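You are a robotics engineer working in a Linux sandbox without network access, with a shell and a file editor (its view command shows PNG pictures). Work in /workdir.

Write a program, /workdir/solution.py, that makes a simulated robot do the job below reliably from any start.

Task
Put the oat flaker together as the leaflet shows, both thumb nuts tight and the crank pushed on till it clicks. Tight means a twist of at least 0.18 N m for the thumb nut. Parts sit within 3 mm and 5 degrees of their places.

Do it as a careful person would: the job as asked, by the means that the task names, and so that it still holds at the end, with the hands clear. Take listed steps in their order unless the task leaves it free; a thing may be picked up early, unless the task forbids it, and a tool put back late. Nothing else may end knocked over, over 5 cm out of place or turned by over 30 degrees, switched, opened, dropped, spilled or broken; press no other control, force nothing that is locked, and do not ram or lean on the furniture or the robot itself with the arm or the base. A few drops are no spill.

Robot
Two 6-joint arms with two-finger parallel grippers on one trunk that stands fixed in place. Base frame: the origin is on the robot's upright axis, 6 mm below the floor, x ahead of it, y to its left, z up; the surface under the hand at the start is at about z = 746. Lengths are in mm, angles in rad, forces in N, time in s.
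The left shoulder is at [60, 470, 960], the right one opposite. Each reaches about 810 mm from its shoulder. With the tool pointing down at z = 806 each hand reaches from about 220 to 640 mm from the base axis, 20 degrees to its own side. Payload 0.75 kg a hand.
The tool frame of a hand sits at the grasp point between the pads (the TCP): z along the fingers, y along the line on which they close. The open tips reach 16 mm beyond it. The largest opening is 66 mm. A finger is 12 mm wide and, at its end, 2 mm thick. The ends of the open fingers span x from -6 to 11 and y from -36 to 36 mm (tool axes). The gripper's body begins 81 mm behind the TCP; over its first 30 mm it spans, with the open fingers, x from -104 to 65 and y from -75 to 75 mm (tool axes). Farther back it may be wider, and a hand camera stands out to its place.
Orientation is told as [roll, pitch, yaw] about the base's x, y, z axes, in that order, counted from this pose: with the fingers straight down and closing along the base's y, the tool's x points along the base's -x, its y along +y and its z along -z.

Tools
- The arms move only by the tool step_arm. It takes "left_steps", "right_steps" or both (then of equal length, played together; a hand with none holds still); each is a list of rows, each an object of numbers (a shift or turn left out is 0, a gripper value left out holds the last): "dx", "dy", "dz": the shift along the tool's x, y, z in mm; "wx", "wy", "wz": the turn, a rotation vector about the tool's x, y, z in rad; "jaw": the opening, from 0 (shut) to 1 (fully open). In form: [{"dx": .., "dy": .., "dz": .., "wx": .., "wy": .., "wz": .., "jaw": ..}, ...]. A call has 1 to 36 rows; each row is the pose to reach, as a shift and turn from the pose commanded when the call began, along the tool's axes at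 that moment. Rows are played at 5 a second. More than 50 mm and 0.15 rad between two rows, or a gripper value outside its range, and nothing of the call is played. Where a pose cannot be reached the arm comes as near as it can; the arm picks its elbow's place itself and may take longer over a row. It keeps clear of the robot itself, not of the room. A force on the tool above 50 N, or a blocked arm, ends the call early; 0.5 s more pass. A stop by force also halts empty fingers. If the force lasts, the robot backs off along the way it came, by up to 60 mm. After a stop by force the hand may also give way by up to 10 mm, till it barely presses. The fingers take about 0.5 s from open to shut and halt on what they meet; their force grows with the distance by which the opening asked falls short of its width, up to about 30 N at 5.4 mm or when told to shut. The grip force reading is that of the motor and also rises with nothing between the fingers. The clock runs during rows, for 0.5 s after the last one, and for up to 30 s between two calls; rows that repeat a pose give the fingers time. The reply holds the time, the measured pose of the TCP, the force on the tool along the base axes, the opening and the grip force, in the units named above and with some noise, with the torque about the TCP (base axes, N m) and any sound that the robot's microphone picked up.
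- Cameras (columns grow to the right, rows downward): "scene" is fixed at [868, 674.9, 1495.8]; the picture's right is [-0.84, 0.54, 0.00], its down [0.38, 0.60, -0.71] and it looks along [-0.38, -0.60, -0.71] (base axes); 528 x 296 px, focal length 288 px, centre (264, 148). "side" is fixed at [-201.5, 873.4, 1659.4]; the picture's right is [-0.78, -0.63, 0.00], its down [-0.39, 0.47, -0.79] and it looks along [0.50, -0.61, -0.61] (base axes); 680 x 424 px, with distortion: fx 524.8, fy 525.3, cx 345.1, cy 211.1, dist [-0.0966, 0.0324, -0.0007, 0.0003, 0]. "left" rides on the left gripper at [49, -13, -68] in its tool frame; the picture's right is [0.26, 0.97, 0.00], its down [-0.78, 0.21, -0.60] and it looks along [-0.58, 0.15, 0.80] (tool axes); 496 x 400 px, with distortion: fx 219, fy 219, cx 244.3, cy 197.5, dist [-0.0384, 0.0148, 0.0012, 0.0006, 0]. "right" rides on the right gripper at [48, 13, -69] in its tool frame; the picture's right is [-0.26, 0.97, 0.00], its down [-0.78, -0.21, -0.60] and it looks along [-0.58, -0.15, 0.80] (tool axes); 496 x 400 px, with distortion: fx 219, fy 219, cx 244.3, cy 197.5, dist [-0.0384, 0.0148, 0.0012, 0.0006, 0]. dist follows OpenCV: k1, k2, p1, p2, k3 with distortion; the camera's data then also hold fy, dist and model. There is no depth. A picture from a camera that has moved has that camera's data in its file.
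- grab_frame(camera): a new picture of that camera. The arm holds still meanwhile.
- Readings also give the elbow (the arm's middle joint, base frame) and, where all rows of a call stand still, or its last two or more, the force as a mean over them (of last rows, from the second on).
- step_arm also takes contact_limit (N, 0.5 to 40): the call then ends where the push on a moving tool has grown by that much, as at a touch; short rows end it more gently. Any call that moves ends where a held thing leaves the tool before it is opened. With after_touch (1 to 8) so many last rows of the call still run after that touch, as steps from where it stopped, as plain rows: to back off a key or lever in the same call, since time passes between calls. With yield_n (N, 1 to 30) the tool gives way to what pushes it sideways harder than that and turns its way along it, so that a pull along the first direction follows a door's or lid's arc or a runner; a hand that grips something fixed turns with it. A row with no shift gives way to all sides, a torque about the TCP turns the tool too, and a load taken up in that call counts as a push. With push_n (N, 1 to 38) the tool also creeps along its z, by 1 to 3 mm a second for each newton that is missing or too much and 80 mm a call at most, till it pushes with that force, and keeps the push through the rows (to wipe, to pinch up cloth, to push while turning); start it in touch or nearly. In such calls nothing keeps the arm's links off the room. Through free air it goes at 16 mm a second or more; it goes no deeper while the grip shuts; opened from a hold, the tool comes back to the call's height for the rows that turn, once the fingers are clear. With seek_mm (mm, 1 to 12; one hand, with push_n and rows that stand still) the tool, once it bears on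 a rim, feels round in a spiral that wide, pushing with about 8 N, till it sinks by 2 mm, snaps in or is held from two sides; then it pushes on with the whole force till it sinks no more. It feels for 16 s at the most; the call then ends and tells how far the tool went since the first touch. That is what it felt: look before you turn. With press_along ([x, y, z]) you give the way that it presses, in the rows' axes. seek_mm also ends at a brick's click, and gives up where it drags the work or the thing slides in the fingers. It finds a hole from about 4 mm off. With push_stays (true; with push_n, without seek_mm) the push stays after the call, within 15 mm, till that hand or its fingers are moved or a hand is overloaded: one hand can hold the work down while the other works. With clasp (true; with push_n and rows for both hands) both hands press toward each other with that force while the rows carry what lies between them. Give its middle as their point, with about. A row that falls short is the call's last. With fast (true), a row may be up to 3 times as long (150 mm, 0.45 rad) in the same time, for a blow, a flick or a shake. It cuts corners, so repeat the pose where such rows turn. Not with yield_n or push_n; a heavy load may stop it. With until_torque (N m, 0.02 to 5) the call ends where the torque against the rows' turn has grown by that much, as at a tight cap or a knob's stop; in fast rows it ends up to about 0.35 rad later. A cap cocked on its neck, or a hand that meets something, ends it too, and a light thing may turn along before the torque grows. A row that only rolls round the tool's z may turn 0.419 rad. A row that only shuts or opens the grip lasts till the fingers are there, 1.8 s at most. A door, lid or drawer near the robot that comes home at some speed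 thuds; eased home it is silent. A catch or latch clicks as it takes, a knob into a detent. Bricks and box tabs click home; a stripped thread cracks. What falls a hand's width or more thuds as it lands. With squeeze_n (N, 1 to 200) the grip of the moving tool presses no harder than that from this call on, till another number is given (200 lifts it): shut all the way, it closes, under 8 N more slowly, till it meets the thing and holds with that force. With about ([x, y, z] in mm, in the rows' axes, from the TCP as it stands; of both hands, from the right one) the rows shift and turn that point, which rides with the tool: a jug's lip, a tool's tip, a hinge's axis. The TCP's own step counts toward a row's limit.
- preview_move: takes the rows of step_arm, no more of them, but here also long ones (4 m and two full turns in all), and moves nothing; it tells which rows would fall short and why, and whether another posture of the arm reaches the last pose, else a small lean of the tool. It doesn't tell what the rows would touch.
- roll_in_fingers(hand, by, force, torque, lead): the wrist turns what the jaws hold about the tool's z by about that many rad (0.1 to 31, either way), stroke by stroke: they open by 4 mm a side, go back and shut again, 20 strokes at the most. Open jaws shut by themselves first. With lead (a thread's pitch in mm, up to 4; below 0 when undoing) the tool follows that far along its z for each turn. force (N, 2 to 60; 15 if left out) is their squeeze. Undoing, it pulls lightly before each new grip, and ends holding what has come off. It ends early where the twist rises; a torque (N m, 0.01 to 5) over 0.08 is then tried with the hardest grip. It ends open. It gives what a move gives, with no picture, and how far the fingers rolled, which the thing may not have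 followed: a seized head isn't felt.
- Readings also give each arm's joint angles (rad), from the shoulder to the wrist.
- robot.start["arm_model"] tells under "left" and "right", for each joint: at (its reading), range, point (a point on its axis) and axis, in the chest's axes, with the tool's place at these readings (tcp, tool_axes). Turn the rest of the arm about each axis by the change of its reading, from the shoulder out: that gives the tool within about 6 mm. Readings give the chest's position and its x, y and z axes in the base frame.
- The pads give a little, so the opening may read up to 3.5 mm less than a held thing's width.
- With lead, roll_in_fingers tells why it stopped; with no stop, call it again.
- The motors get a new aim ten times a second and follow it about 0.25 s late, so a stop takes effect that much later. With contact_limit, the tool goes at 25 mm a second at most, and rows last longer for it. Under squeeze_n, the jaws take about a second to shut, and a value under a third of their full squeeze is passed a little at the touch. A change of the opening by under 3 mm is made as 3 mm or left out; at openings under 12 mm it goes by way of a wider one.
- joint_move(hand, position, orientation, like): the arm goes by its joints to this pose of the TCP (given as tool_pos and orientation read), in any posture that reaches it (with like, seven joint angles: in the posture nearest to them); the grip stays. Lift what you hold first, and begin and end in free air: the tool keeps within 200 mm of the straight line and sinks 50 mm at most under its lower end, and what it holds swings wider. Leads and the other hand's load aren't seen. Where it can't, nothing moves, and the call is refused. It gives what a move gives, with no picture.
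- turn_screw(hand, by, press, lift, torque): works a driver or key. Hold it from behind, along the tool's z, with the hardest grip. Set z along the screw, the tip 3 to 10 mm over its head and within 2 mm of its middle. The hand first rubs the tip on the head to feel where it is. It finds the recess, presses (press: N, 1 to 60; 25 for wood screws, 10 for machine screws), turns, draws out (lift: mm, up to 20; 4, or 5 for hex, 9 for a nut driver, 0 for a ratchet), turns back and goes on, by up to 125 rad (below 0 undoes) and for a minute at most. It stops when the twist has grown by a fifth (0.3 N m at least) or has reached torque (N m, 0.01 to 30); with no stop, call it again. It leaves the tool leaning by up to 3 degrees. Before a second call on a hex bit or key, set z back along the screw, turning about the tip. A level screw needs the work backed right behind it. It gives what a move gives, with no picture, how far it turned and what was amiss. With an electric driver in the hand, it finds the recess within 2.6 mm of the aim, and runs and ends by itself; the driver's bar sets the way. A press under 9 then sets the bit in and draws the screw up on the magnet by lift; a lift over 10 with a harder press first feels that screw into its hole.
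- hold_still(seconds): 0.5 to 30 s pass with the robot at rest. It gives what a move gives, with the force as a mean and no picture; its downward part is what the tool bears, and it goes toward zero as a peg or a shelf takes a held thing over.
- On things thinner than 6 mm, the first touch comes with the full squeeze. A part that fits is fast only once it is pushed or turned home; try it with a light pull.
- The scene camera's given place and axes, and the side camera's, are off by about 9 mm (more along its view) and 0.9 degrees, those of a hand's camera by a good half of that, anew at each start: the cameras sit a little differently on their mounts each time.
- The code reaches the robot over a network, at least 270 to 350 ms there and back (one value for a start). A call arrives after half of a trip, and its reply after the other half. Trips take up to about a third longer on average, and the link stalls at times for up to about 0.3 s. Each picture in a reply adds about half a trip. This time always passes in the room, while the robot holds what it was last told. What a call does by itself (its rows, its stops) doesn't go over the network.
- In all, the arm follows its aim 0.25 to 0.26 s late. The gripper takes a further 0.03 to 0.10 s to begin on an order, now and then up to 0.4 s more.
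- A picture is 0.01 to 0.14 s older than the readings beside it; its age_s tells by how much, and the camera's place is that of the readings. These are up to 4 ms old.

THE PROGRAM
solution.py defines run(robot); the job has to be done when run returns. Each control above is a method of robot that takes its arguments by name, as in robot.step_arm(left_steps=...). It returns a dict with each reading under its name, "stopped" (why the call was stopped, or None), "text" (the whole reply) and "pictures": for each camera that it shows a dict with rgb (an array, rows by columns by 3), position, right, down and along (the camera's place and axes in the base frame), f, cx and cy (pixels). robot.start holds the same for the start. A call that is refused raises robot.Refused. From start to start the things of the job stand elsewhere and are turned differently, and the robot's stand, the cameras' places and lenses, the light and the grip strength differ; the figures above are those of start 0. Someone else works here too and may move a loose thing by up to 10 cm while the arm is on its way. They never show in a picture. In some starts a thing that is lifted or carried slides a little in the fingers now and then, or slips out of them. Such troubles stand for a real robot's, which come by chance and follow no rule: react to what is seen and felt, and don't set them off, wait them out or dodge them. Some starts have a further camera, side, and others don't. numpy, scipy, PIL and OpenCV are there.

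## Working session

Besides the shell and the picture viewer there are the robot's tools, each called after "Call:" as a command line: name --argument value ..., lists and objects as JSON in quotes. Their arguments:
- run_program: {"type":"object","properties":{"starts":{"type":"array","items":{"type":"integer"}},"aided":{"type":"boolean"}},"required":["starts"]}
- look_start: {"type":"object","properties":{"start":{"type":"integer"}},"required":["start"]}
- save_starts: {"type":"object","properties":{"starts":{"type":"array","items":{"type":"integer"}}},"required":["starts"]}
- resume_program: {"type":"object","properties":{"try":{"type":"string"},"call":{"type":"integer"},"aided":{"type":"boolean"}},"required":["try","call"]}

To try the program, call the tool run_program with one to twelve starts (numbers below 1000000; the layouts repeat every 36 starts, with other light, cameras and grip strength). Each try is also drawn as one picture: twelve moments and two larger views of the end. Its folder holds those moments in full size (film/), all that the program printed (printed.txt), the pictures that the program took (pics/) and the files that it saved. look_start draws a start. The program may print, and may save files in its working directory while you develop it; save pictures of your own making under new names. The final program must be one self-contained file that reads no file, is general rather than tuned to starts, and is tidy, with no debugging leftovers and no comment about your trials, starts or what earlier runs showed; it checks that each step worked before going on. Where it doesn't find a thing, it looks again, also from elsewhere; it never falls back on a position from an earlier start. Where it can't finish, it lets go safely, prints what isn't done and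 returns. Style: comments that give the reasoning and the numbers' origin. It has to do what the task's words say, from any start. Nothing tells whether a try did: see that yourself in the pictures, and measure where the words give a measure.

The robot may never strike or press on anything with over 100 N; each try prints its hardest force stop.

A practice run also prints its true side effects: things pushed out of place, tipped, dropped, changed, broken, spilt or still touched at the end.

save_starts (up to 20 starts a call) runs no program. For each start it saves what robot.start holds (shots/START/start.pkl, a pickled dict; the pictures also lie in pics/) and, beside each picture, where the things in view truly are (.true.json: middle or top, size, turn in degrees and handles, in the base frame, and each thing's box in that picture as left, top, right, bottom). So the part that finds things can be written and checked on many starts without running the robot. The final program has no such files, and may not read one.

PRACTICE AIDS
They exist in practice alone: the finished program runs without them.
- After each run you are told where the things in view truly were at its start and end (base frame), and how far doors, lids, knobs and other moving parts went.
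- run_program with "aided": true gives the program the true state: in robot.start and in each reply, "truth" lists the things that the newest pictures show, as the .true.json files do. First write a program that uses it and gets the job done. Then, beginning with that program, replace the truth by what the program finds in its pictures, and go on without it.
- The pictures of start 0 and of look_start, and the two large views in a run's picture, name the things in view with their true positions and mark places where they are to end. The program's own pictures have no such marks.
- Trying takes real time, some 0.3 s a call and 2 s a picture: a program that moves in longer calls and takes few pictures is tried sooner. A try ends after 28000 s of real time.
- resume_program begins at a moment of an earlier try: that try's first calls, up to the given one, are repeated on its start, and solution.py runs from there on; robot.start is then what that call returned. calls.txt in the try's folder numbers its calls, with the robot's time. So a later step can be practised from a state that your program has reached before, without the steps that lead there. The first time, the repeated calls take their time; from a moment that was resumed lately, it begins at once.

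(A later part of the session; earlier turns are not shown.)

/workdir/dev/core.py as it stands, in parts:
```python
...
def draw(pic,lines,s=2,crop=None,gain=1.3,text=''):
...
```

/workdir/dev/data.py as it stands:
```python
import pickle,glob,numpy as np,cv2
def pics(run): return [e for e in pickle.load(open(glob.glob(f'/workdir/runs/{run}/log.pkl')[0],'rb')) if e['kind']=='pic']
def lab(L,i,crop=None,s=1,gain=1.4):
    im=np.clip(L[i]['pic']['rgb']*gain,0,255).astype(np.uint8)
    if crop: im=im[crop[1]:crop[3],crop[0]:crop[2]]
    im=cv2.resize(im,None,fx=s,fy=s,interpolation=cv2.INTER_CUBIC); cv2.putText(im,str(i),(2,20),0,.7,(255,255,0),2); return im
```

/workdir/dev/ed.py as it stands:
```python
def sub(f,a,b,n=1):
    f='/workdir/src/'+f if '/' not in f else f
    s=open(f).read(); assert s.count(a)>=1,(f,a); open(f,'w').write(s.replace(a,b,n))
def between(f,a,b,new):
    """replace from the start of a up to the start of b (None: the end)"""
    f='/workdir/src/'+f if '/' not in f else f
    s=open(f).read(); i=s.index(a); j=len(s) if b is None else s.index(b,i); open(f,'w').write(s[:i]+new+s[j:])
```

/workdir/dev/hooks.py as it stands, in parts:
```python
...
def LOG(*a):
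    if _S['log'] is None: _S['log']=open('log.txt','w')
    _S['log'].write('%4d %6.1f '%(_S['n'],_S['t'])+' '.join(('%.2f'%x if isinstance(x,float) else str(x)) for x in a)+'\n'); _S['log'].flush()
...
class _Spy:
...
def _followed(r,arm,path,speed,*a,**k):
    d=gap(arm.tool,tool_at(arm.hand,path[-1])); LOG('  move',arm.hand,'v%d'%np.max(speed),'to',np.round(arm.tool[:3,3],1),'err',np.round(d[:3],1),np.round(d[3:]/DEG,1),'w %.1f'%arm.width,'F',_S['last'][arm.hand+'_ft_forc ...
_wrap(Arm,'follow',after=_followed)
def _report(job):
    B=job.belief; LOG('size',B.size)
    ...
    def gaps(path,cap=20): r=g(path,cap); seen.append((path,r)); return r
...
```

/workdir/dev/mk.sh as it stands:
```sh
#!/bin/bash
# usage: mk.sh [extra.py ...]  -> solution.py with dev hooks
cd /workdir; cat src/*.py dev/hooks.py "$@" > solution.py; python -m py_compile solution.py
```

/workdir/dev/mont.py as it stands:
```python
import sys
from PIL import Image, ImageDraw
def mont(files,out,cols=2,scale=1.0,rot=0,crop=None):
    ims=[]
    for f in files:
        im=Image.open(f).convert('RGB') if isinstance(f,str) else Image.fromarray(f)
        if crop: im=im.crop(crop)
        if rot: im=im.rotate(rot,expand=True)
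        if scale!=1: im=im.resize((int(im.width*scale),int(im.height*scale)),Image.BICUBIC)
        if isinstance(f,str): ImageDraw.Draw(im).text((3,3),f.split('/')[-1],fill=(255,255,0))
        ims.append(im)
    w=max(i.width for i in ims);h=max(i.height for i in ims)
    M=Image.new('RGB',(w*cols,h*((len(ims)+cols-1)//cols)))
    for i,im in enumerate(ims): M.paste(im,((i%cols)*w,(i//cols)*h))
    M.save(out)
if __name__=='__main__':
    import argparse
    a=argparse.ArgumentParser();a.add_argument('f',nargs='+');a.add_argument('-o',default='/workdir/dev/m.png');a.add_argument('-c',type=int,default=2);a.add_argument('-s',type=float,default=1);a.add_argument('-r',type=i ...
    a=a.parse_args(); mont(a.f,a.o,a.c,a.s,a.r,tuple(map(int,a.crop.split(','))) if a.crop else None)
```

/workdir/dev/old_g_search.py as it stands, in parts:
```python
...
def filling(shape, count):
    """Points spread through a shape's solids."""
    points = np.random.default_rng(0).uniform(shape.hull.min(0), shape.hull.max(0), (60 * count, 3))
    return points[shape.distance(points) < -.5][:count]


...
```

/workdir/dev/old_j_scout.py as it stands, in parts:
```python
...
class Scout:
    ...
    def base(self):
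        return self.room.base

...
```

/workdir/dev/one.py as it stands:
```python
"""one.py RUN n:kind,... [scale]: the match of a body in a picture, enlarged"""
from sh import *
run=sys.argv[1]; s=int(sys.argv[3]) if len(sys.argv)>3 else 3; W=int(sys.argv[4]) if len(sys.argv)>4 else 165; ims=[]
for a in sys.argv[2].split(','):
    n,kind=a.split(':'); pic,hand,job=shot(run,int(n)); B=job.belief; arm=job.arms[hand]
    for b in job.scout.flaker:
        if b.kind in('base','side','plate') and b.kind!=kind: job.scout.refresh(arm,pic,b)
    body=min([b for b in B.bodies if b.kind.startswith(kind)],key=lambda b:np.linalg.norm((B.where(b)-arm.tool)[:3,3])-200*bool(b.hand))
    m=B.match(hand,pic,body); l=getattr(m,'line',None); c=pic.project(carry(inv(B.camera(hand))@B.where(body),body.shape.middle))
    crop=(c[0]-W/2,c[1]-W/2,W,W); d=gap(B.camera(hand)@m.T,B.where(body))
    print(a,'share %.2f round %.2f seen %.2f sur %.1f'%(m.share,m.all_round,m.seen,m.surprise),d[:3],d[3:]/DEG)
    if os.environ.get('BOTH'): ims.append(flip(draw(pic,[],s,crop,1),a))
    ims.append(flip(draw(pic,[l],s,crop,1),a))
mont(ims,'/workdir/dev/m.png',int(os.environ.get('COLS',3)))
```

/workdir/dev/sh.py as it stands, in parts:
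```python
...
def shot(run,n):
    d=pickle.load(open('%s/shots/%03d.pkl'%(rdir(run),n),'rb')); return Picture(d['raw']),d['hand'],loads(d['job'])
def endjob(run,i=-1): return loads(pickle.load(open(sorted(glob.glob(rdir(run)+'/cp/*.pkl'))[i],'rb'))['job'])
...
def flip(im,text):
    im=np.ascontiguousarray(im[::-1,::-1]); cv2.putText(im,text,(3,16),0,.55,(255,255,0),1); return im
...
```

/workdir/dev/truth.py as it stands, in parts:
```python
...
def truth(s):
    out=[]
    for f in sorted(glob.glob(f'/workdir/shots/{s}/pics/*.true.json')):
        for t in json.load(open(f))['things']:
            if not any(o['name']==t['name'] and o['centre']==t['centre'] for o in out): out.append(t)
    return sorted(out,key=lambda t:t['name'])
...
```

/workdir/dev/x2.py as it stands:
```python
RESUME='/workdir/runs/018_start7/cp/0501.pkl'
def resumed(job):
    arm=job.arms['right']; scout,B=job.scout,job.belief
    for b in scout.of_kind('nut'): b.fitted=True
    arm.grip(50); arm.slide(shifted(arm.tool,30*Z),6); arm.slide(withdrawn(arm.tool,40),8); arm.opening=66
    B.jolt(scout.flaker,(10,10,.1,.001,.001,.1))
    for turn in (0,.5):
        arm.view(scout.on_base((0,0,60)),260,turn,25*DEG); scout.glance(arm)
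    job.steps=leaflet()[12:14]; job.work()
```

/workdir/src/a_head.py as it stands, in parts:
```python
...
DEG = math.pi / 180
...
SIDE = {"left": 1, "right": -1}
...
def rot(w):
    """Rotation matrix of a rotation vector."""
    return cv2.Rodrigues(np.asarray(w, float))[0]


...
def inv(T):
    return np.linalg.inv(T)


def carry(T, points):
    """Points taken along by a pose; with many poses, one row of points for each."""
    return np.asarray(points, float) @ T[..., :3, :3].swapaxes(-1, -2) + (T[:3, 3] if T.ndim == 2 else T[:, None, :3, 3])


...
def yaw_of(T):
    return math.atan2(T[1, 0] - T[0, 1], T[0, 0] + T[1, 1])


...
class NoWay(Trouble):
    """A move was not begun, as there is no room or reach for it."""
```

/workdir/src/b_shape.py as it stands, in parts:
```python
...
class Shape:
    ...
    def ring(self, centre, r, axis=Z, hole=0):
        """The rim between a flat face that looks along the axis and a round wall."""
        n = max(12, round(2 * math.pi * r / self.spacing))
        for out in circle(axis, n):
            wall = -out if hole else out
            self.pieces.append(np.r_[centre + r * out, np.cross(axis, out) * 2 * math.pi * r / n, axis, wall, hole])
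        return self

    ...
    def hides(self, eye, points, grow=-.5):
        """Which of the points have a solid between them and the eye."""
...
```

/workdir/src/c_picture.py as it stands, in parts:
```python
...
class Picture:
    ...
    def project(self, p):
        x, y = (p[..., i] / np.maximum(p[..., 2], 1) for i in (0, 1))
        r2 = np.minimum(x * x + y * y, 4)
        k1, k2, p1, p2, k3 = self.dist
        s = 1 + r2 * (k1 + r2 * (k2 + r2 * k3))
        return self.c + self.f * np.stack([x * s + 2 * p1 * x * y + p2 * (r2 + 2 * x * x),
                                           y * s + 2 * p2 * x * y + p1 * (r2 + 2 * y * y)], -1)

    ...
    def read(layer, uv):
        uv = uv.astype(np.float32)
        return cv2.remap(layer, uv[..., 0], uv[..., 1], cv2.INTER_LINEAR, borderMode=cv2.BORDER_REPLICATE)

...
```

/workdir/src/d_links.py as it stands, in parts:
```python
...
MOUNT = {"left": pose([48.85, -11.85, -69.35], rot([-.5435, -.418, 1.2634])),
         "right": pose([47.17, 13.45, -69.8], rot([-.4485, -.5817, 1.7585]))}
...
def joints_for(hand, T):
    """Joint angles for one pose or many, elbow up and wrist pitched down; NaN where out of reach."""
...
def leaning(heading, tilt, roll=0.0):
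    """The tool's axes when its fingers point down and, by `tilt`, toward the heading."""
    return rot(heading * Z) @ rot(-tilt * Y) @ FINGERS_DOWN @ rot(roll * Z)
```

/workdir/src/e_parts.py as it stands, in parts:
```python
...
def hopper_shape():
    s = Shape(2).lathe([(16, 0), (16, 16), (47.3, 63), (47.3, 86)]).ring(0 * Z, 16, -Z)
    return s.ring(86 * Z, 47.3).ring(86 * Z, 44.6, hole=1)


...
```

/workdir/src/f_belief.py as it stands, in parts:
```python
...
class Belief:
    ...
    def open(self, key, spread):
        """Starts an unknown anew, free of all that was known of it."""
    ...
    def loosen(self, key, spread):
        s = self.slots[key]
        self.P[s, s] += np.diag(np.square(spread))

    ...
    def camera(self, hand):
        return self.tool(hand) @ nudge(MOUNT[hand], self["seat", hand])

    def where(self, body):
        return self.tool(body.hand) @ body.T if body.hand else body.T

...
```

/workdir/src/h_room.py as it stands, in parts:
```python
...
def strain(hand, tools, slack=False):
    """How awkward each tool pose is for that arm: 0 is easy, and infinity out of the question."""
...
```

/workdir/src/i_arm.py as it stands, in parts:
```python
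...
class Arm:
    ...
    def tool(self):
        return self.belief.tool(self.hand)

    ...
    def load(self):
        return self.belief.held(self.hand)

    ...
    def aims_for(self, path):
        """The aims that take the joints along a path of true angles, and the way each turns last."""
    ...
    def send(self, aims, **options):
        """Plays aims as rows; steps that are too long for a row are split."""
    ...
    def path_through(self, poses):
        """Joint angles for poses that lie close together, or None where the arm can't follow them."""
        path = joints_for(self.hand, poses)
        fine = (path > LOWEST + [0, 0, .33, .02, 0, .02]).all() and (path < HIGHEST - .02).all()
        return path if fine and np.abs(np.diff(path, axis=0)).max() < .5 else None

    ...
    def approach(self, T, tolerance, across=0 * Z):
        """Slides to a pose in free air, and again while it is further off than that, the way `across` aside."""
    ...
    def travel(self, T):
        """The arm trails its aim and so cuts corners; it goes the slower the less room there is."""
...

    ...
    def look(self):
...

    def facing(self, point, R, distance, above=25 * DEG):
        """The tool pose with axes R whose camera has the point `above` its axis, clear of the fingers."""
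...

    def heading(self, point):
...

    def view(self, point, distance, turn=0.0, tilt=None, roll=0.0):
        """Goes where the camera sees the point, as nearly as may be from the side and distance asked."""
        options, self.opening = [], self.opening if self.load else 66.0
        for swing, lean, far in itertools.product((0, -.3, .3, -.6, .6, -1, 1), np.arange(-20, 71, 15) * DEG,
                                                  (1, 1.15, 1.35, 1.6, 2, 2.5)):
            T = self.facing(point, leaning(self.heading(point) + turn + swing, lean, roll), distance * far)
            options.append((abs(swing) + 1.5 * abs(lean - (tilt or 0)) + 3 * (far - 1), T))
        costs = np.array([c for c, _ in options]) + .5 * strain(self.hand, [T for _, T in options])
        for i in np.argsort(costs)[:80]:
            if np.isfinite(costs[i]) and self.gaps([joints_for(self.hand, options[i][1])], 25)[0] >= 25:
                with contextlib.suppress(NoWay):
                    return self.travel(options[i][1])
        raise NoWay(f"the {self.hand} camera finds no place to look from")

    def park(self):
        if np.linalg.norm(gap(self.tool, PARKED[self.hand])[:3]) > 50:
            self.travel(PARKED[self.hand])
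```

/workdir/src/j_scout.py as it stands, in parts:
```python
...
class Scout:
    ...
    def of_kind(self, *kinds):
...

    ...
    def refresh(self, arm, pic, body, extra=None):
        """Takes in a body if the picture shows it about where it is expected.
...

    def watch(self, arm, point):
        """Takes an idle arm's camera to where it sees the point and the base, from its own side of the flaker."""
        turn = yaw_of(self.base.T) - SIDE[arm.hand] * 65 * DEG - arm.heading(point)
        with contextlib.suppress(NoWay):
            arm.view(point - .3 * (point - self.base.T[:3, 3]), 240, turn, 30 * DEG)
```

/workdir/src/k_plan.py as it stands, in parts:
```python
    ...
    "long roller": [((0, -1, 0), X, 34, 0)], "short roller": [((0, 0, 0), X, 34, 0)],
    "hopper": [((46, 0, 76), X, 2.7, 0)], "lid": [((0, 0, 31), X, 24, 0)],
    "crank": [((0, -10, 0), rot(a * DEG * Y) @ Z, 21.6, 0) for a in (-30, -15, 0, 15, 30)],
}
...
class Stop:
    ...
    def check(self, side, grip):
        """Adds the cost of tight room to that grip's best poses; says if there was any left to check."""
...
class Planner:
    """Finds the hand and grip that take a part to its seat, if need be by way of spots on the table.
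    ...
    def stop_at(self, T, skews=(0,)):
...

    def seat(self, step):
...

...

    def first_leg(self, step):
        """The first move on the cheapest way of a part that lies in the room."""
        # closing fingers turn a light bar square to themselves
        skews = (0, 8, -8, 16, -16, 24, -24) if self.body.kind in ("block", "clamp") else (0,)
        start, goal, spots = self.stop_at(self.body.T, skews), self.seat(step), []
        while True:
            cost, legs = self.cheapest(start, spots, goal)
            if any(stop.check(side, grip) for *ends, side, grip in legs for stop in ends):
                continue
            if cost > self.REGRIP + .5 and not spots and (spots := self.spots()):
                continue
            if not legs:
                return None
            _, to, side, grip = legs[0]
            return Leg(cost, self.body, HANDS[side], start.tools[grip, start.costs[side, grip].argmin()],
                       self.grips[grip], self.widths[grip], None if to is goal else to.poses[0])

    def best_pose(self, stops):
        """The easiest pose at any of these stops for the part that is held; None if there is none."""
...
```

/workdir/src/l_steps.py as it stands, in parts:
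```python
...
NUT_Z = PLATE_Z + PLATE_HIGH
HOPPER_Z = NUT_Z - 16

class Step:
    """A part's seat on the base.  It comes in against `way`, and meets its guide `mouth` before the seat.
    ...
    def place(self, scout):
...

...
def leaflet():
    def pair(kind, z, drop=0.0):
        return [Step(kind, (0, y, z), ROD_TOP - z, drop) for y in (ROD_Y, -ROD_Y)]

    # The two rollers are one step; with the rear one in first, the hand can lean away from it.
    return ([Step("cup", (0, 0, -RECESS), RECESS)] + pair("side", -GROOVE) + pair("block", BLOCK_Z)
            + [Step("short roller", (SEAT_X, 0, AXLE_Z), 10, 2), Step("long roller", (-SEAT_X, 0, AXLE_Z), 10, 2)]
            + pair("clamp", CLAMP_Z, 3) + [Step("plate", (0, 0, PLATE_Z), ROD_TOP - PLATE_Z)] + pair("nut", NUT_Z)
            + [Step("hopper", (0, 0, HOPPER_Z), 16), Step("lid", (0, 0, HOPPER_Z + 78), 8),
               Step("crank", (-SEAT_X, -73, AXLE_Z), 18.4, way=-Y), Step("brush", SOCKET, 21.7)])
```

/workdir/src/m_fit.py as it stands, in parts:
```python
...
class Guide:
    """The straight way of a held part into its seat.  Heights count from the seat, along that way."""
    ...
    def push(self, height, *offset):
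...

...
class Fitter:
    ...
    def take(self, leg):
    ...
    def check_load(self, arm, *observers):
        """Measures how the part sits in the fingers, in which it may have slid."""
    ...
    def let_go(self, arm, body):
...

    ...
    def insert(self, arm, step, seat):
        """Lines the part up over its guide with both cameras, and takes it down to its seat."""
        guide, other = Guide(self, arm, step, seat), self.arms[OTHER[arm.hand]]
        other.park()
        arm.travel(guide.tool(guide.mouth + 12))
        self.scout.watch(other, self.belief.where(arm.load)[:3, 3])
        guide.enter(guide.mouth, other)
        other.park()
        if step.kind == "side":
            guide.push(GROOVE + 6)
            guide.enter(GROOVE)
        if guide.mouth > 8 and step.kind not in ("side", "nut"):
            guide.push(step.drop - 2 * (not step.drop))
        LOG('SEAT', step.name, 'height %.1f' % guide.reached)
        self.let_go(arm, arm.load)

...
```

View /workdir/dev/m.png

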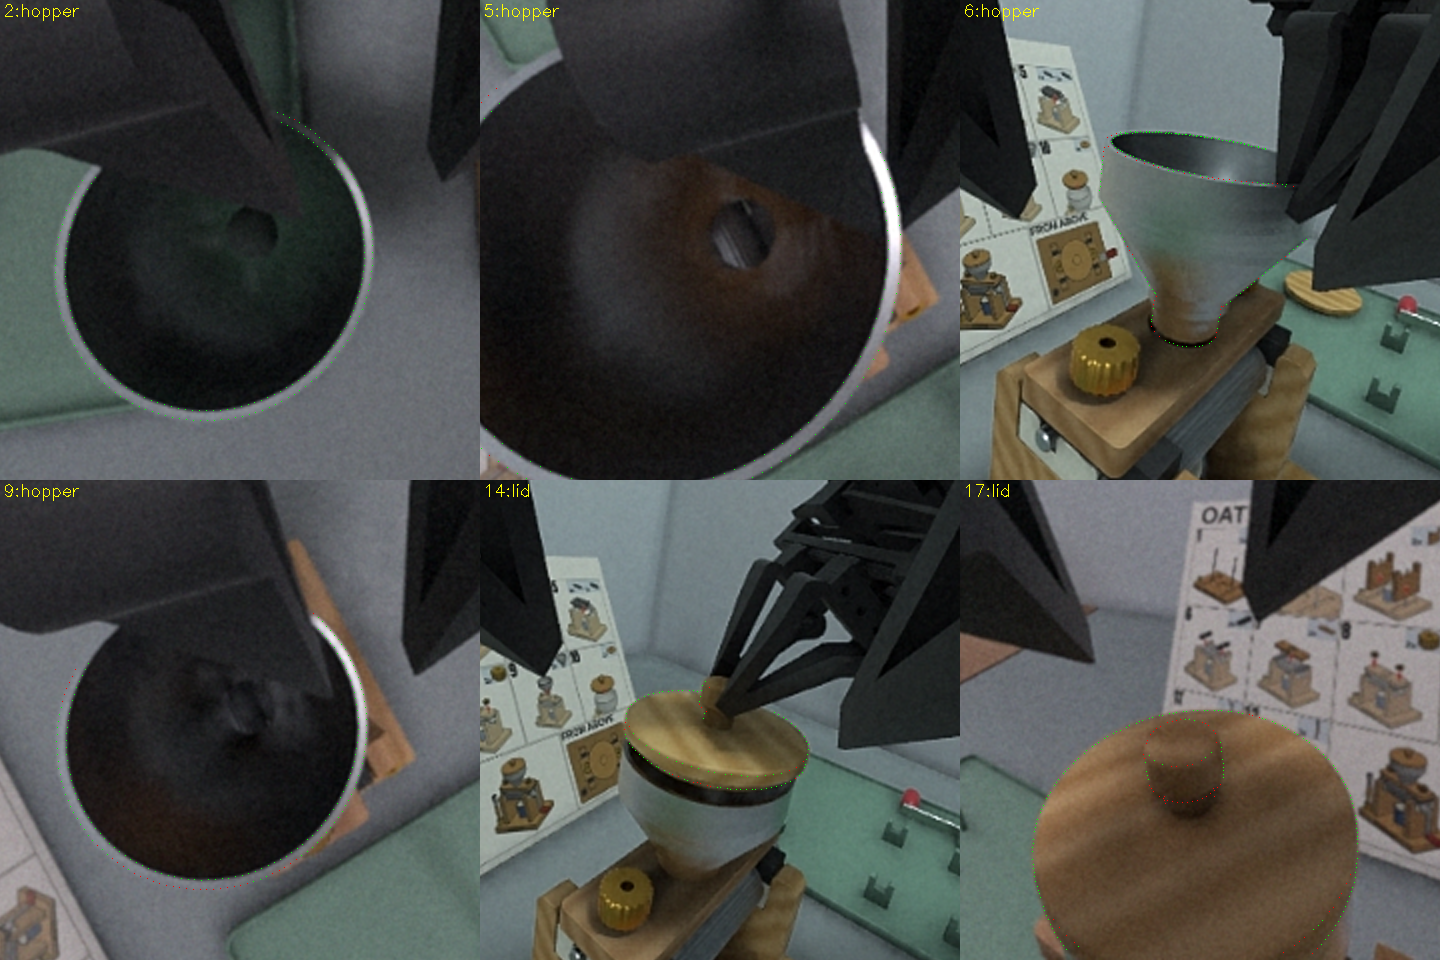

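```bash
cd /workdir/dev && cat truth.py core.py; python - <<'E'
from truth import *
import json,numpy as np
sc=json.load(open('scales.json'))
acc={}
for s in range(36):
    try: T=truth(s)
    except Exception as e: continue
    k=sc[str(s)]*.9627
    for t in (T.values() if isinstance(T,dict) else T):
        acc.setdefault(t['name'],[]).append(np.r_[np.array(t['size'])/k])
for n,v in acc.items(): print(n,np.median(v,0).round(1),np.mean(v,0).round(1),len(v))
E
```

```text
import json,glob,sys
def truth(s):
    out=[]
    for f in sorted(glob.glob(f'/workdir/shots/{s}/pics/*.true.json')):
        for t in json.load(open(f))['things']:
            if not any(o['name']==t['name'] and o['centre']==t['centre'] for o in out): out.append(t)
    return sorted(out,key=lambda t:t['name'])
if __name__=='__main__':
    for s in sys.argv[1:]:
        print('start',s)
        for t in truth(s): print('  ',t['name'].ljust(14),t['centre'],t['size'],t['yaw'],t['tilt'],t['foot_top_z'],{k:v for k,v in t.items() if k not in('name','centre','size','yaw','tilt','foot_top_z','box')} or '')
import glob,sys
import os; os.environ["OMP_NUM_THREADS"]=os.environ["OPENBLAS_NUM_THREADS"]="1"
sys.path.insert(0,'/workdir/dev')
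for f in sorted(glob.glob('/workdir/src/*.py')): exec(compile(open(f).read(),f,'exec'))
from data import pics,lab
from mont import mont
import json,pickle,time
SC=np.array(json.load(open('/workdir/dev/scales.json')))*.9627
np.set_printoptions(precision=2,suppress=True,linewidth=180)
def draw(pic,lines,s=2,crop=None,gain=1.3,text=''):
    im=cv2.resize(np.clip(pic.rgb*gain,0,255).astype(np.uint8),None,fx=s,fy=s,interpolation=cv2.INTER_CUBIC)
    for l in lines:
        if l is None or not l.length: continue
        f=getattr(l,'found',np.ones(len(l.uv))*-1)
        for uv,k in zip(l.uv,f):
            u,v=np.round((uv+.5)*s-.5).astype(int); r=0 if s<3 else 1
            cv2.circle(im,(u,v),r,(0,255,255) if k<0 else (0,255,0) if k>.35 else (255,0,0),-1)
    if crop is not None:
        x0,y0,w,h=crop; x0=int(np.clip(x0,0,pic.w-w)); y0=int(np.clip(y0,0,pic.h-h)); im=im[y0*s:(y0+h)*s,x0*s:(x0+w)*s].copy()
    cv2.putText(im,text,(3,16),0,.55,(255,255,0),1)
    return im
def cov(*s): return np.diag(np.array(s,float)**2)Traceback (most recent call last):
  File "<stdin>", line 8, in <module>
TypeError: list indices must be integers or slices, not str
```

```bash
cd /workdir/dev && RAW=1 python sh.py 020_start7 0,1 1.6 2
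```

```text
(no output)
```

View /workdir/dev/m.png

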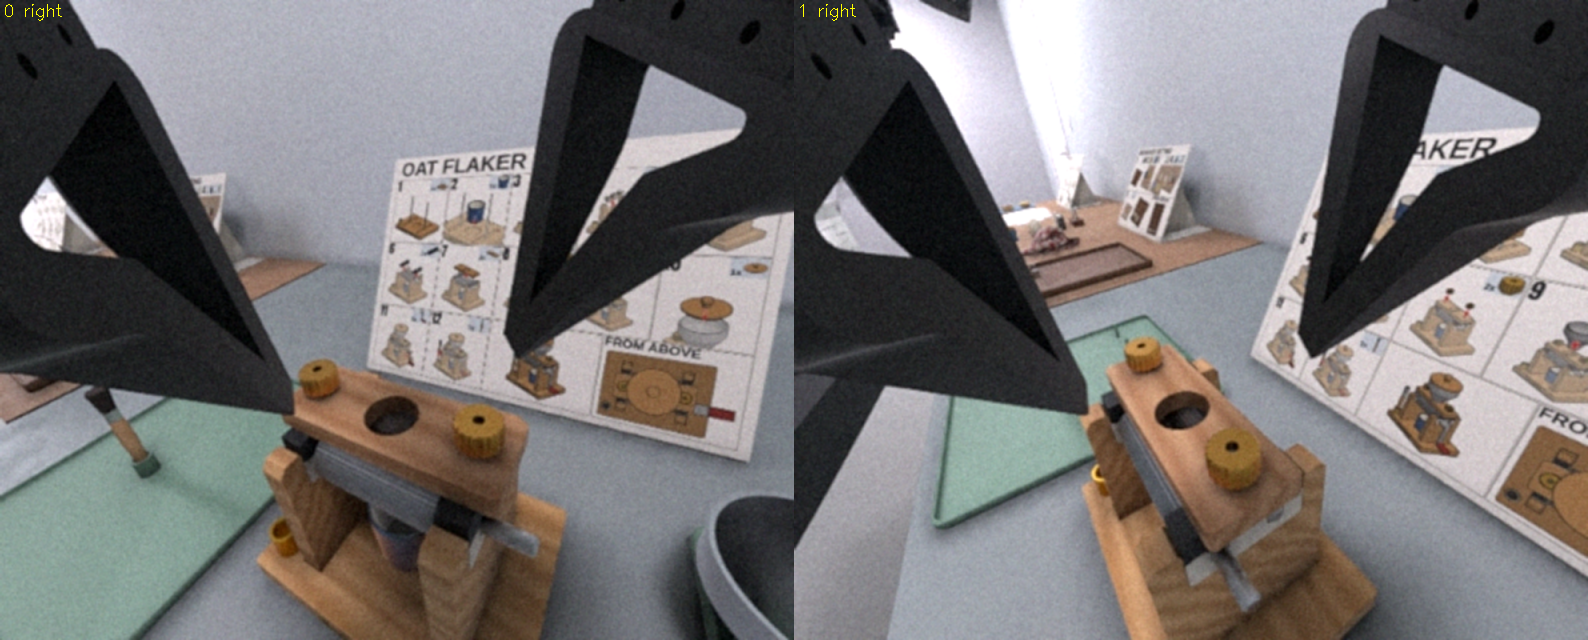

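```bash
cd /workdir/dev && python - <<'E'
from truth import *
import json,numpy as np
sc=json.load(open('scales.json'))
acc={}
for s in range(36):
    for t in truth(s): acc.setdefault(t['name'],[]).append(np.r_[np.sort(t['size'])/(sc[s]*.9627)])
for n,v in acc.items(): print(n,np.median(v,0).round(1),len(v))
E
BOTH=1 COLS=4 python one.py 020_start7 0:long,1:long 4 95; cp m.png m1.png; python - <<'E'
from sh import *
ims=[]
for n in (0,1):
    pic,hand,job=shot('020_start7',n); B=job.belief
    b=job.scout.of_kind('long roller')[0]; c=pic.project(carry(inv(B.camera(hand))@b.T,[0,-78,0]))
    ims.append(flip(draw(pic,[],8,(c[0]-25,c[1]-25,50,50),1.3),''))
for n in (10,11):
    pic,hand,job=shot('020_start7',n); B=job.belief
    b=job.scout.of_kind('crank')[0]; c=pic.project(carry(inv(B.camera(hand))@b.T,b.shape.middle))
    ims.append(flip(draw(pic,[],3,(c[0]-66,c[1]-66,133,133),1.3),''))
mont(ims,'m.png',4)
E
```

```text
bearing block [18.2 20.2 73.1] 72
bearing clamp [16.2 18.2 73.1] 72
crank [22.4 65.9 94.3] 36
flake cup [52.2 54.7 56. ] 36
flaker brush [ 18.3  18.3 115.9] 36
flaker side [ 18.2 110.  114.9] 72
hopper [86.  94.8 97.4] 36
hopper lid [ 37.9 100.  100. ] 36
long roller [ 34.   34.  159.9] 36
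short roller [ 34.  34. 136.] 36
thumb nut [18.2 26.1 26.1] 72
top plate [ 14.1  54.  149.9] 36
0:long share 0.65 round 0.44 seen 0.40 sur 2.4 [ 0.2   0.75 -0.1 ] [ 0.38 -0.31  0.72]
1:long share 0.56 round 0.41 seen 0.44 sur 2.2 [ 0.86  0.79 -0.58] [ 0.49 -0.17  0.66]
```

View /workdir/dev/m.png

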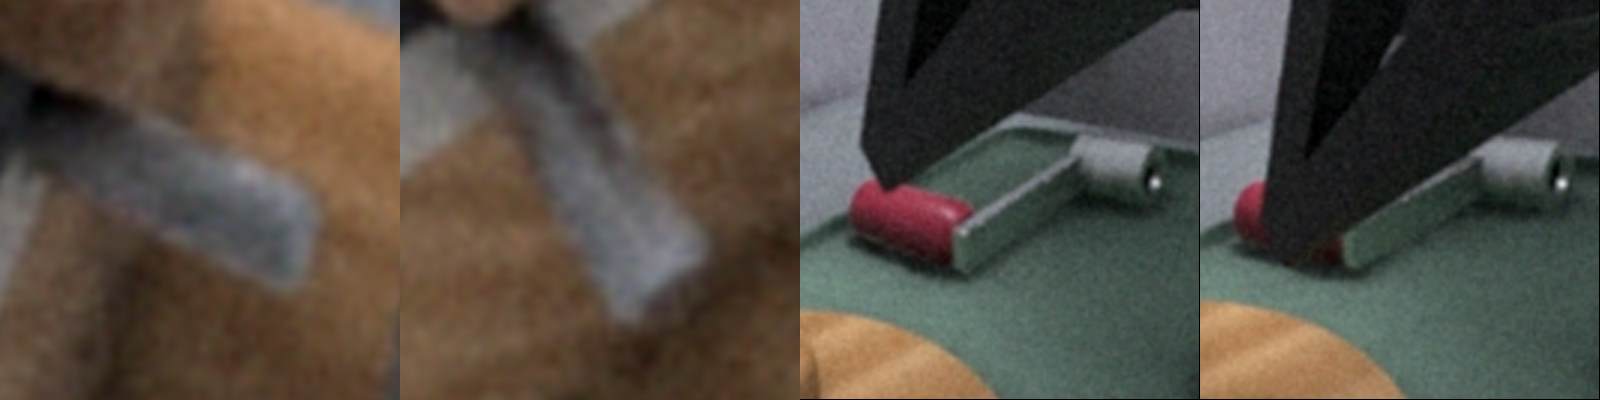

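```bash
cd /workdir
cd dev && python - <<'E'
from ed import *
sub('e_parts.py',"(47.3, 63), (47.3, 86)]","(48, 63), (48, 86)]")
sub('e_parts.py',"s.ring(86 * Z, 47.3).ring(86 * Z, 44.6, hole=1)","s.ring(86 * Z, 48).ring(86 * Z, 45.3, hole=1)")
sub('k_plan.py',"((46, 0, 76), X, 2.7, 0)","((46.6, 0, 76), X, 3, 0)")
sub('l_steps.py',"HOPPER_Z = NUT_Z - 16","HOPPER_Z = NUT_Z - 15")
sub('l_steps.py','HOPPER_Z), 16), Step("lid", (0, 0, HOPPER_Z + 78), 8)','HOPPER_Z), 15), Step("lid", (0, 0, HOPPER_Z + 79), 7)')
E
cat > x3.py <<'E'
RESUME='/workdir/runs/020_start7/cp/0567.pkl'
def M(arm): return np.array(_S['last'][arm.hand+'_moment'])
def resumed(job):
    scout,fitter,B=job.scout,job.fitter,job.belief; step=leaflet()[14]; _S['kind']='crank'
    t=_tm.process_time()
    body=scout.of_kind('crank')[0]; leg=Planner(scout,body).first_leg(step); LOG('plan',_tm.process_time()-t,leg.grip)
    arm=fitter.take(leg); planner=Planner(scout,body); seat=planner.best_pose([planner.seat(step)]); LOG(seat)
    guide=Guide(fitter,arm,step,seat); other=job.arms['left']; roller=scout.of_kind('long roller')[0]
    other.park(); arm.travel(guide.tool(guide.mouth+14))
    B.loosen(roller,(.5,2,.5,.01,.01,.01))
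    for a in range(3):
        arm.approach(guide.tool(guide.mouth+7),2); fitter.check_load(arm); scout.refresh(arm,arm.look(),roller)
        LOG('roller',(inv(scout.base.T)@roller.T)[:3,3]/B.size)
        arm.approach(guide.tool(guide.mouth+3),1,across=step.way)
        guide.push(guide.mouth-7); LOG('pushed',guide.mouth-guide.reached); arm.look()
        poses=[guide.tool(guide.mouth-8,*((1+i/10)*np.array([math.cos(i*.63),math.sin(i*.63)]))) for i in range(33)]+[guide.tool(guide.mouth-8)]*2
        arm.send(arm.aims_for(arm.path_through(poses))[0]); LOG('spiral',guide.mouth-guide.reached); arm.look()
        guide.push(guide.mouth-13); LOG('pushed',guide.mouth-guide.reached)
        if guide.mouth-guide.reached>7: break
    for d in (17,21,25,29,34):
        guide.push(guide.mouth-d); LOG('pushed',d,guide.mouth-guide.reached); fitter.check_load(arm); LOG('seen',guide.mouth-guide.reached)
        LOG([(t['name'],t['centre']) for t in _S['truth'] if t['name'] in('long roller','top plate')])
    job.x=guide
E
cd .. && dev/mk.sh dev/x3.py && echo built
```

```text
built
```

Call:
resume_program --try "020_start7" --call 567 --aided true

```text
start 7: the program ran to its end; ended at 1573 s after 1 calls; force stops 0; side effects: fl hopper is still touched; picture: runs/021_start7/film.png
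truly, at the start (base frame, mm): flaker side middle [509.0, 395.0, 799.0], turned -87.0 degrees; bearing block middle [525.0, 268.0, 752.0], turned -87.0 degrees; bearing clamp middle [417.0, 263.0, 750.0], turned -87.0 degrees; flaker side middle [512.0, 336.0, 799.0], turned -87.0 degrees; bearing block middle [528.0, 204.0, 752.0], turned -87.0 degrees; bearing clamp middle [411.0, 190.0, 750.0], turned -121.0 degrees; flake cup middle [410.0, 372.0, 768.0], turned 16.0 degrees; top plate middle [313.0, 238.0, 749.0], turned -87.0 degrees; flaker brush middle [395.0, 313.0, 799.0], turned -87.0 degrees; short roller middle [342.0, -286.0, 764.0], turned -173.0 degrees; long roller middle [416.0, -288.0, 764.0], turned -173.0 degrees; hopper middle [538.0, -195.0, 785.0], turned 76.0 degrees; hopper lid middle [518.0, -370.0, 761.0], turned -178.0 degrees; thumb nut middle [503.0, 477.0, 746.0], turned -177.0 degrees; thumb nut middle [288.0, 387.0, 751.0], turned 179.0 degrees; crank middle [389.0, -418.0, 753.0], turned 7.0 degrees
truly, at the end (base frame, mm): flaker side middle [477.0, 71.0, 812.0], turned 93.0 degrees; bearing block middle [477.0, 71.0, 848.0], turned -87.0 degrees; bearing clamp middle [483.0, -39.0, 866.0], turned 93.0 degrees; flaker side middle [483.0, -39.0, 812.0], turned -87.0 degrees; bearing block middle [483.0, -39.0, 848.0], turned 93.0 degrees; bearing clamp middle [477.0, 70.0, 866.0], turned -86.0 degrees; flake cup middle [479.0, 16.0, 781.0], turned 66.0 degrees; top plate middle [481.0, 16.0, 881.0], turned 93.0 degrees; flaker brush middle [395.0, 313.0, 799.0], turned -87.0 degrees; short roller middle [497.0, 17.0, 853.0], turned 3.0 degrees; long roller middle [463.0, 2.0, 853.0], turned 3.0 degrees; hopper middle [485.0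, 26.0, 920.0], turned 139.0 degrees; hopper lid middle [523.0, -366.0, 761.0], turned -177.0 degrees; thumb nut middle [477.0, 71.0, 896.0], turned 60.0 degrees; thumb nut middle [484.0, -39.0, 896.0], turned -10.0 degrees; crank middle [389.0, -418.0, 753.0], turned 7.0 degrees
*k)
  File "solution.py", line 1911, in take
    arm.travel(withdrawn(leg.tool, 55))
    ~~~~~~~~~~^^^^^^^^^^^^^^^^^^^^^^^^^
  File "solution.py", line 1343, in travel
    self.follow(path, np.interp(gaps, (3, 20), (6, 28 if self.load else 42)), rest=1)
    ~~~~~~~~~~~^^^^^^^^^^^^^^^^^^^^^^^^^^^^^^^^^^^^^^^^^^^^^^^^^^^^^^^^^^^^^^^^^^^^^^
  File "solution.py", line 2171, in g
    r=f(*a,**k)
  File "solution.py", line 1269, in follow
    reply = self.send([self.aim] * wait + aims + aims[-1:] * rest, **options)
  File "solution.py", line 1253, in send
    raise Stopped(f"the {self.hand} arm stopped: {reply['stopped'] or 'out of reach'}")
<run_path>.Stopped: the right arm stopped: out of reach
```

```bash
cd /workdir; grep -v "BODY\|PIC\|match side\|match base\|match plate" runs/021_start7/log.txt | cut -c1-150
```

```text
 567    0.0 plan 12.56 [[-0.    0.   -1.   11.  ]
 [-1.    0.    0.   -6.55]
 [ 0.    1.    0.    0.  ]
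 [ 0.    0.    0.    1.  ]]
 567    0.0 TAKE crank right cost 6.1 tilt 1 w 21.1 spot [ 496. -234.  755.]
 568 1573.2 TEXT step_arm right hand out of reach, approached as far as the arm can: row 10 (row 10: the arm is stretched; short by 11.0 mm and 0.017 
 568 1573.2 Traceback (most recent call last):
  File "solution.py", line 2208, in run
    cp=_pk.load(open(RESUME,'rb')); _S['n']=cp['n']; _S['job']=job=_loads(cp['job']); _S['last']=robot.start; resumed(job)
                                                                                                              ~~~~~~~^^^^^
  File "solution.py", line 2242, in resumed
    arm=fitter.take(leg); planner=Planner(scout,body); seat=planner.best_pose([planner.seat(step)]); LOG(seat)
  File "solution.py", line 2171, in g
    r=f(*a,**k)
  File "solution.py", line 1911, in take
    arm.travel(withdrawn(leg.tool, 55))
    ~~~~~~~~~~^^^^^^^^^^^^^^^^^^^^^^^^^
  File "solution.py", line 1343, in travel
    self.follow(path, np.interp(gaps, (3, 20), (6, 28 if self.load else 42)), rest=1)
    ~~~~~~~~~~~^^^^^^^^^^^^^^^^^^^^^^^^^^^^^^^^^^^^^^^^^^^^^^^^^^^^^^^^^^^^^^^^^^^^^^
  File "solution.py", line 2171, in g
    r=f(*a,**k)
  File "solution.py", line 1269, in follow
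    reply = self.send([self.aim] * wait + aims + aims[-1:] * rest, **options)
  File "solution.py", line 1253, in send
    raise Stopped(f"the {self.hand} arm stopped: {reply['stopped'] or 'out of reach'}")
<run_path>.Stopped: the right arm stopped: out of reach

 568 1573.2 size 0.97
 568 1573.2 left zero [ 16.56  -7.19   1.97 -39.48 -28.11  40.15] give [ 0.    0.33 -0.95  0.19  0.58  0.  ] seat [ -0.65  -2.07  -1.05 -10.84   6.04 
 568 1573.2 right zero [  3.13  -8.99   1.85  -6.45 -39.81  29.54] give [ 0.    0.46 -0.26  2.19  1.2   0.  ] seat [  5.3    0.36  -4.01  -6.38 -12.02
 568 1573.2 CHECKPOINT end cpu 13
```

```bash
cd /workdir/dev && cat > t22.py <<'E'
from sh import *
job=endjob('020_start7'); scout=job.scout; step=leaflet()[14]
body=scout.of_kind('crank')[0]; print(body.T)
t=time.time(); P=Planner(scout,body); print(len(P.grips),time.time()-t)
a,b=P.stop_at(body.T),P.seat(step); print(time.time()-t)
for g in range(len(P.grips)):
    c0=a.costs[1,g].min(),b.costs[1,g].min()
    if np.isfinite(c0[0]) and abs(P.grips[g][0,1])<.01:
        while a.check(1,g): pass
        while b.check(1,g): pass
        print(g,P.grips[g][:3,2],P.grips[g][:3,1],np.round(c0,1),np.round([a.costs[1,g].min(),b.costs[1,g].min()],1),b.costs[1,g].argmin()*15)
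E
python t22.py
```

```text
[[   0.     -0.14   -0.99  357.36]
 [   0.01    0.99   -0.14 -392.28]
 [   1.     -0.01    0.    753.53]
 [   0.      0.      0.      1.  ]]
264 0.11794757843017578
0.13202381134033203
133 [-0.99  0.13  0.  ] [0. 0. 1.] [0.  0.1] [ 0. inf] 0
134 [-1.  0.  0.] [0. 0. 1.] [0.  0.1] [ 0. inf] 0
135 [-0.99 -0.13  0.  ] [0. 0. 1.] [0.  0.1] [ 0. inf] 0
136 [-0.99 -0.13  0.  ] [-0. -0. -1.] [0.  0.1] [ 0. inf] 0
137 [-0.97 -0.26  0.  ] [0. 0. 1.] [0.1 0.3] [0.1 inf] 0
138 [-0.97 -0.26  0.  ] [-0. -0. -1.] [0.1 0.4] [0.1 inf] 0
139 [-0.92 -0.38  0.  ] [0. 0. 1.] [0.2 0.5] [0.2 inf] 0
140 [-0.92 -0.38  0.  ] [-0. -0. -1.] [0.2 0.5] [0.2 inf] 0
141 [-0.87 -0.5   0.  ] [0. 0. 1.] [0.3 0.8] [0.3 inf] 0
142 [-0.87 -0.5   0.  ] [-0. -0. -1.] [0.3 2.5] [0.3 inf] 0
143 [-0.79 -0.61  0.  ] [0. 0. 1.] [0.4 inf] [inf inf] 0
144 [-0.79 -0.61  0.  ] [-0. -0. -1.] [0.4 inf] [0.4 inf] 0
145 [-0.71 -0.71  0.  ] [0. 0. 1.] [0.5 inf] [inf inf] 0
146 [-0.71 -0.71  0.  ] [-0. -0. -1.] [0.5 inf] [0.5 inf] 0
147 [-0.61 -0.79  0.  ] [0. 0. 1.] [0.7 inf] [inf inf] 0
148 [-0.61 -0.79  0.  ] [-0. -0. -1.] [0.8 inf] [1.2 inf] 0
149 [-0.5  -0.87  0.  ] [0. 0. 1.] [0.8 inf] [inf inf] 0
150 [-0.5  -0.87  0.  ] [-0. -0. -1.] [1.1 inf] [inf inf] 0
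151 [-0.38 -0.92  0.  ] [0. 0. 1.] [ 1. inf] [inf inf] 0
152 [-0.38 -0.92  0.  ] [-0. -0. -1.] [1.4 inf] [inf inf] 0
```

```bash
cd /workdir/dev && python - <<'E'
from ed import *
sub('k_plan.py','[((0, -10, 0), rot(a * DEG * Y) @ Z, 21.6, 0) for a in (-30, -15, 0, 15, 30)]','[((0, -9, 0), Z, 21.6, 0), ((0, -6.5, 0), Z, 21.6, .7)]')
sub('l_steps.py','18.4, way=-Y)','18.4, 7, -Y)')
E
python t22.py | grep -v "inf\] [0-9]*$"
```

```text
[[   0.     -0.14   -0.99  357.36]
 [   0.01    0.99   -0.14 -392.28]
 [   1.     -0.01    0.    753.53]
 [   0.      0.      0.      1.  ]]
110 0.04790806770324707
0.054375648498535156
27 [-0.99  0.13  0.  ] [0. 0. 1.] [0.  0.1] [0.  1.3] 255
28 [-1.  0.  0.] [0. 0. 1.] [0.  0.1] [0.  2.2] 195
29 [-1.  0.  0.] [-0. -0. -1.] [0.  0.1] [0.  1.3] 210
31 [-0.99 -0.13  0.  ] [-0. -0. -1.] [0.  0.1] [0. 2.] 195
82 [-0.92  0.38  0.  ] [0. 0. 1.] [0.5 0.5] [0.5 0.5] 270
83 [-0.97  0.26  0.  ] [0. 0. 1.] [0.4 0.4] [0.4 0.8] 255
84 [-0.99  0.13  0.  ] [0. 0. 1.] [0.4 0.4] [0.4 2.7] 195
85 [-0.99  0.13  0.  ] [-0. -0. -1.] [0.4 0.4] [inf 0.9] 240
87 [-1.  0.  0.] [-0. -0. -1.] [0.4 0.4] [0.4 2.3] 195
```

```bash
cd /workdir/dev && python - <<'E'
from ed import *
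between('i_arm.py','    def view(self','    def park','''    def view(self, point, distance, turn=0.0, tilt=0.0, roll=0.0, toll=None):
        """Goes where the camera sees the point, as nearly as may be from the side and distance asked.

        `toll` gives a further cost for each place of the camera.
        """
        options, self.opening = [], self.opening if self.load else 66.0
        for swing, lean, far in itertools.product((0, -.3, .3, -.6, .6, -1, 1), np.arange(-20, 101, 15) * DEG,
                                                  (1, 1.15, 1.35, 1.6, 2, 2.5)):
            T = self.facing(point, leaning(self.heading(point) + turn + swing, lean, roll), distance * far)
            options.append((abs(swing) + 1.5 * abs(lean - tilt) + 3 * (far - 1), T))
        costs, tools = (np.array(column) for column in zip(*options))
        costs += .5 * strain(self.hand, tools)
        if toll:
            costs[np.isfinite(costs)] += [toll(T @ MOUNT[self.hand]) for T in tools[np.isfinite(costs)]]
        for i in np.argsort(costs)[:100]:
            if np.isfinite(costs[i]) and self.gaps([joints_for(self.hand, tools[i])], 25)[0] >= 25:
                with contextlib.suppress(NoWay):
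                    return self.travel(tools[i])
        raise NoWay(f"the {self.hand} camera finds no place to look from")

''')
between('j_scout.py','    def watch(self',None,'''    def watch(self, arm, body):
        """Takes an idle arm's camera to where it best sees a part on the flaker, from its own side or the front."""
        T, size, camera = self.belief.where(body), self.belief.size, self.belief.camera(arm.hand)
        covers = [(shape, inv(camera @ U), scale) for shape, U, scale, _ in self.belief.covers(arm.hand, [body])]
        # what matters is the end of the part that goes in first
        points = body.shape.filling[np.argsort(np.linalg.norm(body.shape.filling, axis=1))[:40]]
        points = carry(T, points * size)

        def toll(place):
            hidden = [shape.hides(carry(back, place[:3, 3]) / scale, carry(back, points) / scale)
                      for shape, back, scale in covers]
            return 5 * np.any(hidden, 0).mean()

        turn = yaw_of(self.base.T) - SIDE[arm.hand] * 65 * DEG - arm.heading(T[:3, 3])
        with contextlib.suppress(NoWay):
            arm.view(.8 * T[:3, 3] + .2 * self.base.T[:3, 3], 170 + body.shape.radius, turn, 45 * DEG, toll=toll)


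''')
sub('m_fit.py',"self.scout.watch(other, self.belief.where(arm.load)[:3, 3])","self.scout.watch(other, arm.load)")
s=open('x2.py').read().replace('def resumed','def first')
t=open('x3.py').read().split('\n',1)[1].replace("def resumed(job):\n","def resumed(job):\n    first(job)\n").replace("    B.loosen(roller","    scout.watch(other,body)\n    B.loosen(roller").replace("fitter.check_load(arm); scout.refresh","fitter.check_load(arm,other); scout.refresh")
t+="""    fitter.let_go(arm,body); arm.look(); other.look()
"""
open('x3.py','w').write(s+t)
sub('/workdir/dev/hooks.py',"'F',_S['last'][arm.hand+'_ft_force'])","'F',_S['last'][arm.hand+'_ft_force'])\n    if arm.sure: open('joints.txt','a').write(repr((arm.hand,arm.aim.tolist(),arm.belief.q[arm.hand].tolist(),list(_S['last'][arm.hand+'_ft_force'])+list(_S['last'][arm.hand+'_moment']),arm.load and arm.load.kind))+'\\n')")
E
cd .. && dev/mk.sh dev/x3.py && echo built
```

```text
built
```

Call:
resume_program --try "018_start7" --call 501 --aided true

```text
start 7: the program ran to its end; ended at 1633 s after 98 calls; force stops 0; side effects: none; picture: runs/022_start7/film.png
truly, at the start (base frame, mm): flaker side middle [509.0, 395.0, 799.0], turned -87.0 degrees; bearing block middle [525.0, 268.0, 752.0], turned -87.0 degrees; bearing clamp middle [417.0, 263.0, 750.0], turned -87.0 degrees; flaker side middle [512.0, 336.0, 799.0], turned -87.0 degrees; bearing block middle [528.0, 204.0, 752.0], turned -87.0 degrees; bearing clamp middle [411.0, 190.0, 750.0], turned -121.0 degrees; flake cup middle [410.0, 372.0, 768.0], turned 16.0 degrees; top plate middle [313.0, 238.0, 749.0], turned -87.0 degrees; flaker brush middle [395.0, 313.0, 799.0], turned -87.0 degrees; short roller middle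 [342.0, -286.0, 764.0], turned -173.0 degrees; long roller middle [416.0, -288.0, 764.0], turned -173.0 degrees; hopper middle [538.0, -195.0, 785.0], turned 76.0 degrees; hopper lid middle [518.0, -370.0, 761.0], turned -178.0 degrees; thumb nut middle [503.0, 477.0, 746.0], turned -177.0 degrees; thumb nut middle [288.0, 387.0, 751.0], turned 179.0 degrees; crank middle [389.0, -418.0, 753.0], turned 7.0 degrees
truly, at the end (base frame, mm): flaker side middle [481.0, 79.0, 812.0], turned 99.0 degrees; bearing block middle [481.0, 78.0, 848.0], turned -81.0 degrees; bearing clamp middle [498.0, -30.0, 866.0], turned 99.0 degrees; flaker side middle [498.0, -30.0, 812.0], turned -81.0 degrees; bearing block middle [498.0, -31.0, 848.0], turned 99.0 degrees; bearing clamp middle [482.0, 78.0, 866.0], turned -81.0 degrees; flake cup middle [489.0, 24.0, 781.0], turned 71.0 degrees; top plate middle [490.0, 23.0, 881.0], turned 99.0 degrees; flaker brush middle [395.0, 313.0, 799.0], turned -87.0 degrees; short roller middle [506.0, 26.0, 853.0], turned 9.0 degrees; long roller middle [474.0, 12.0, 853.0], turned 9.0 degrees; hopper middle [490.0, 23.0, 916.0], turned 139.0 degrees; hopper lid middle [490.0, 24.0, 970.0], turned -21.0 degrees; thumb nut middle [481.0, 78.0, 896.0], turned 65.0 degrees; thumb nut middle [499.0, -30.0, 896.0], turned -4.0 degrees; crank middle [471.0, -139.0, 748.0], turned 143.0 degrees
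```

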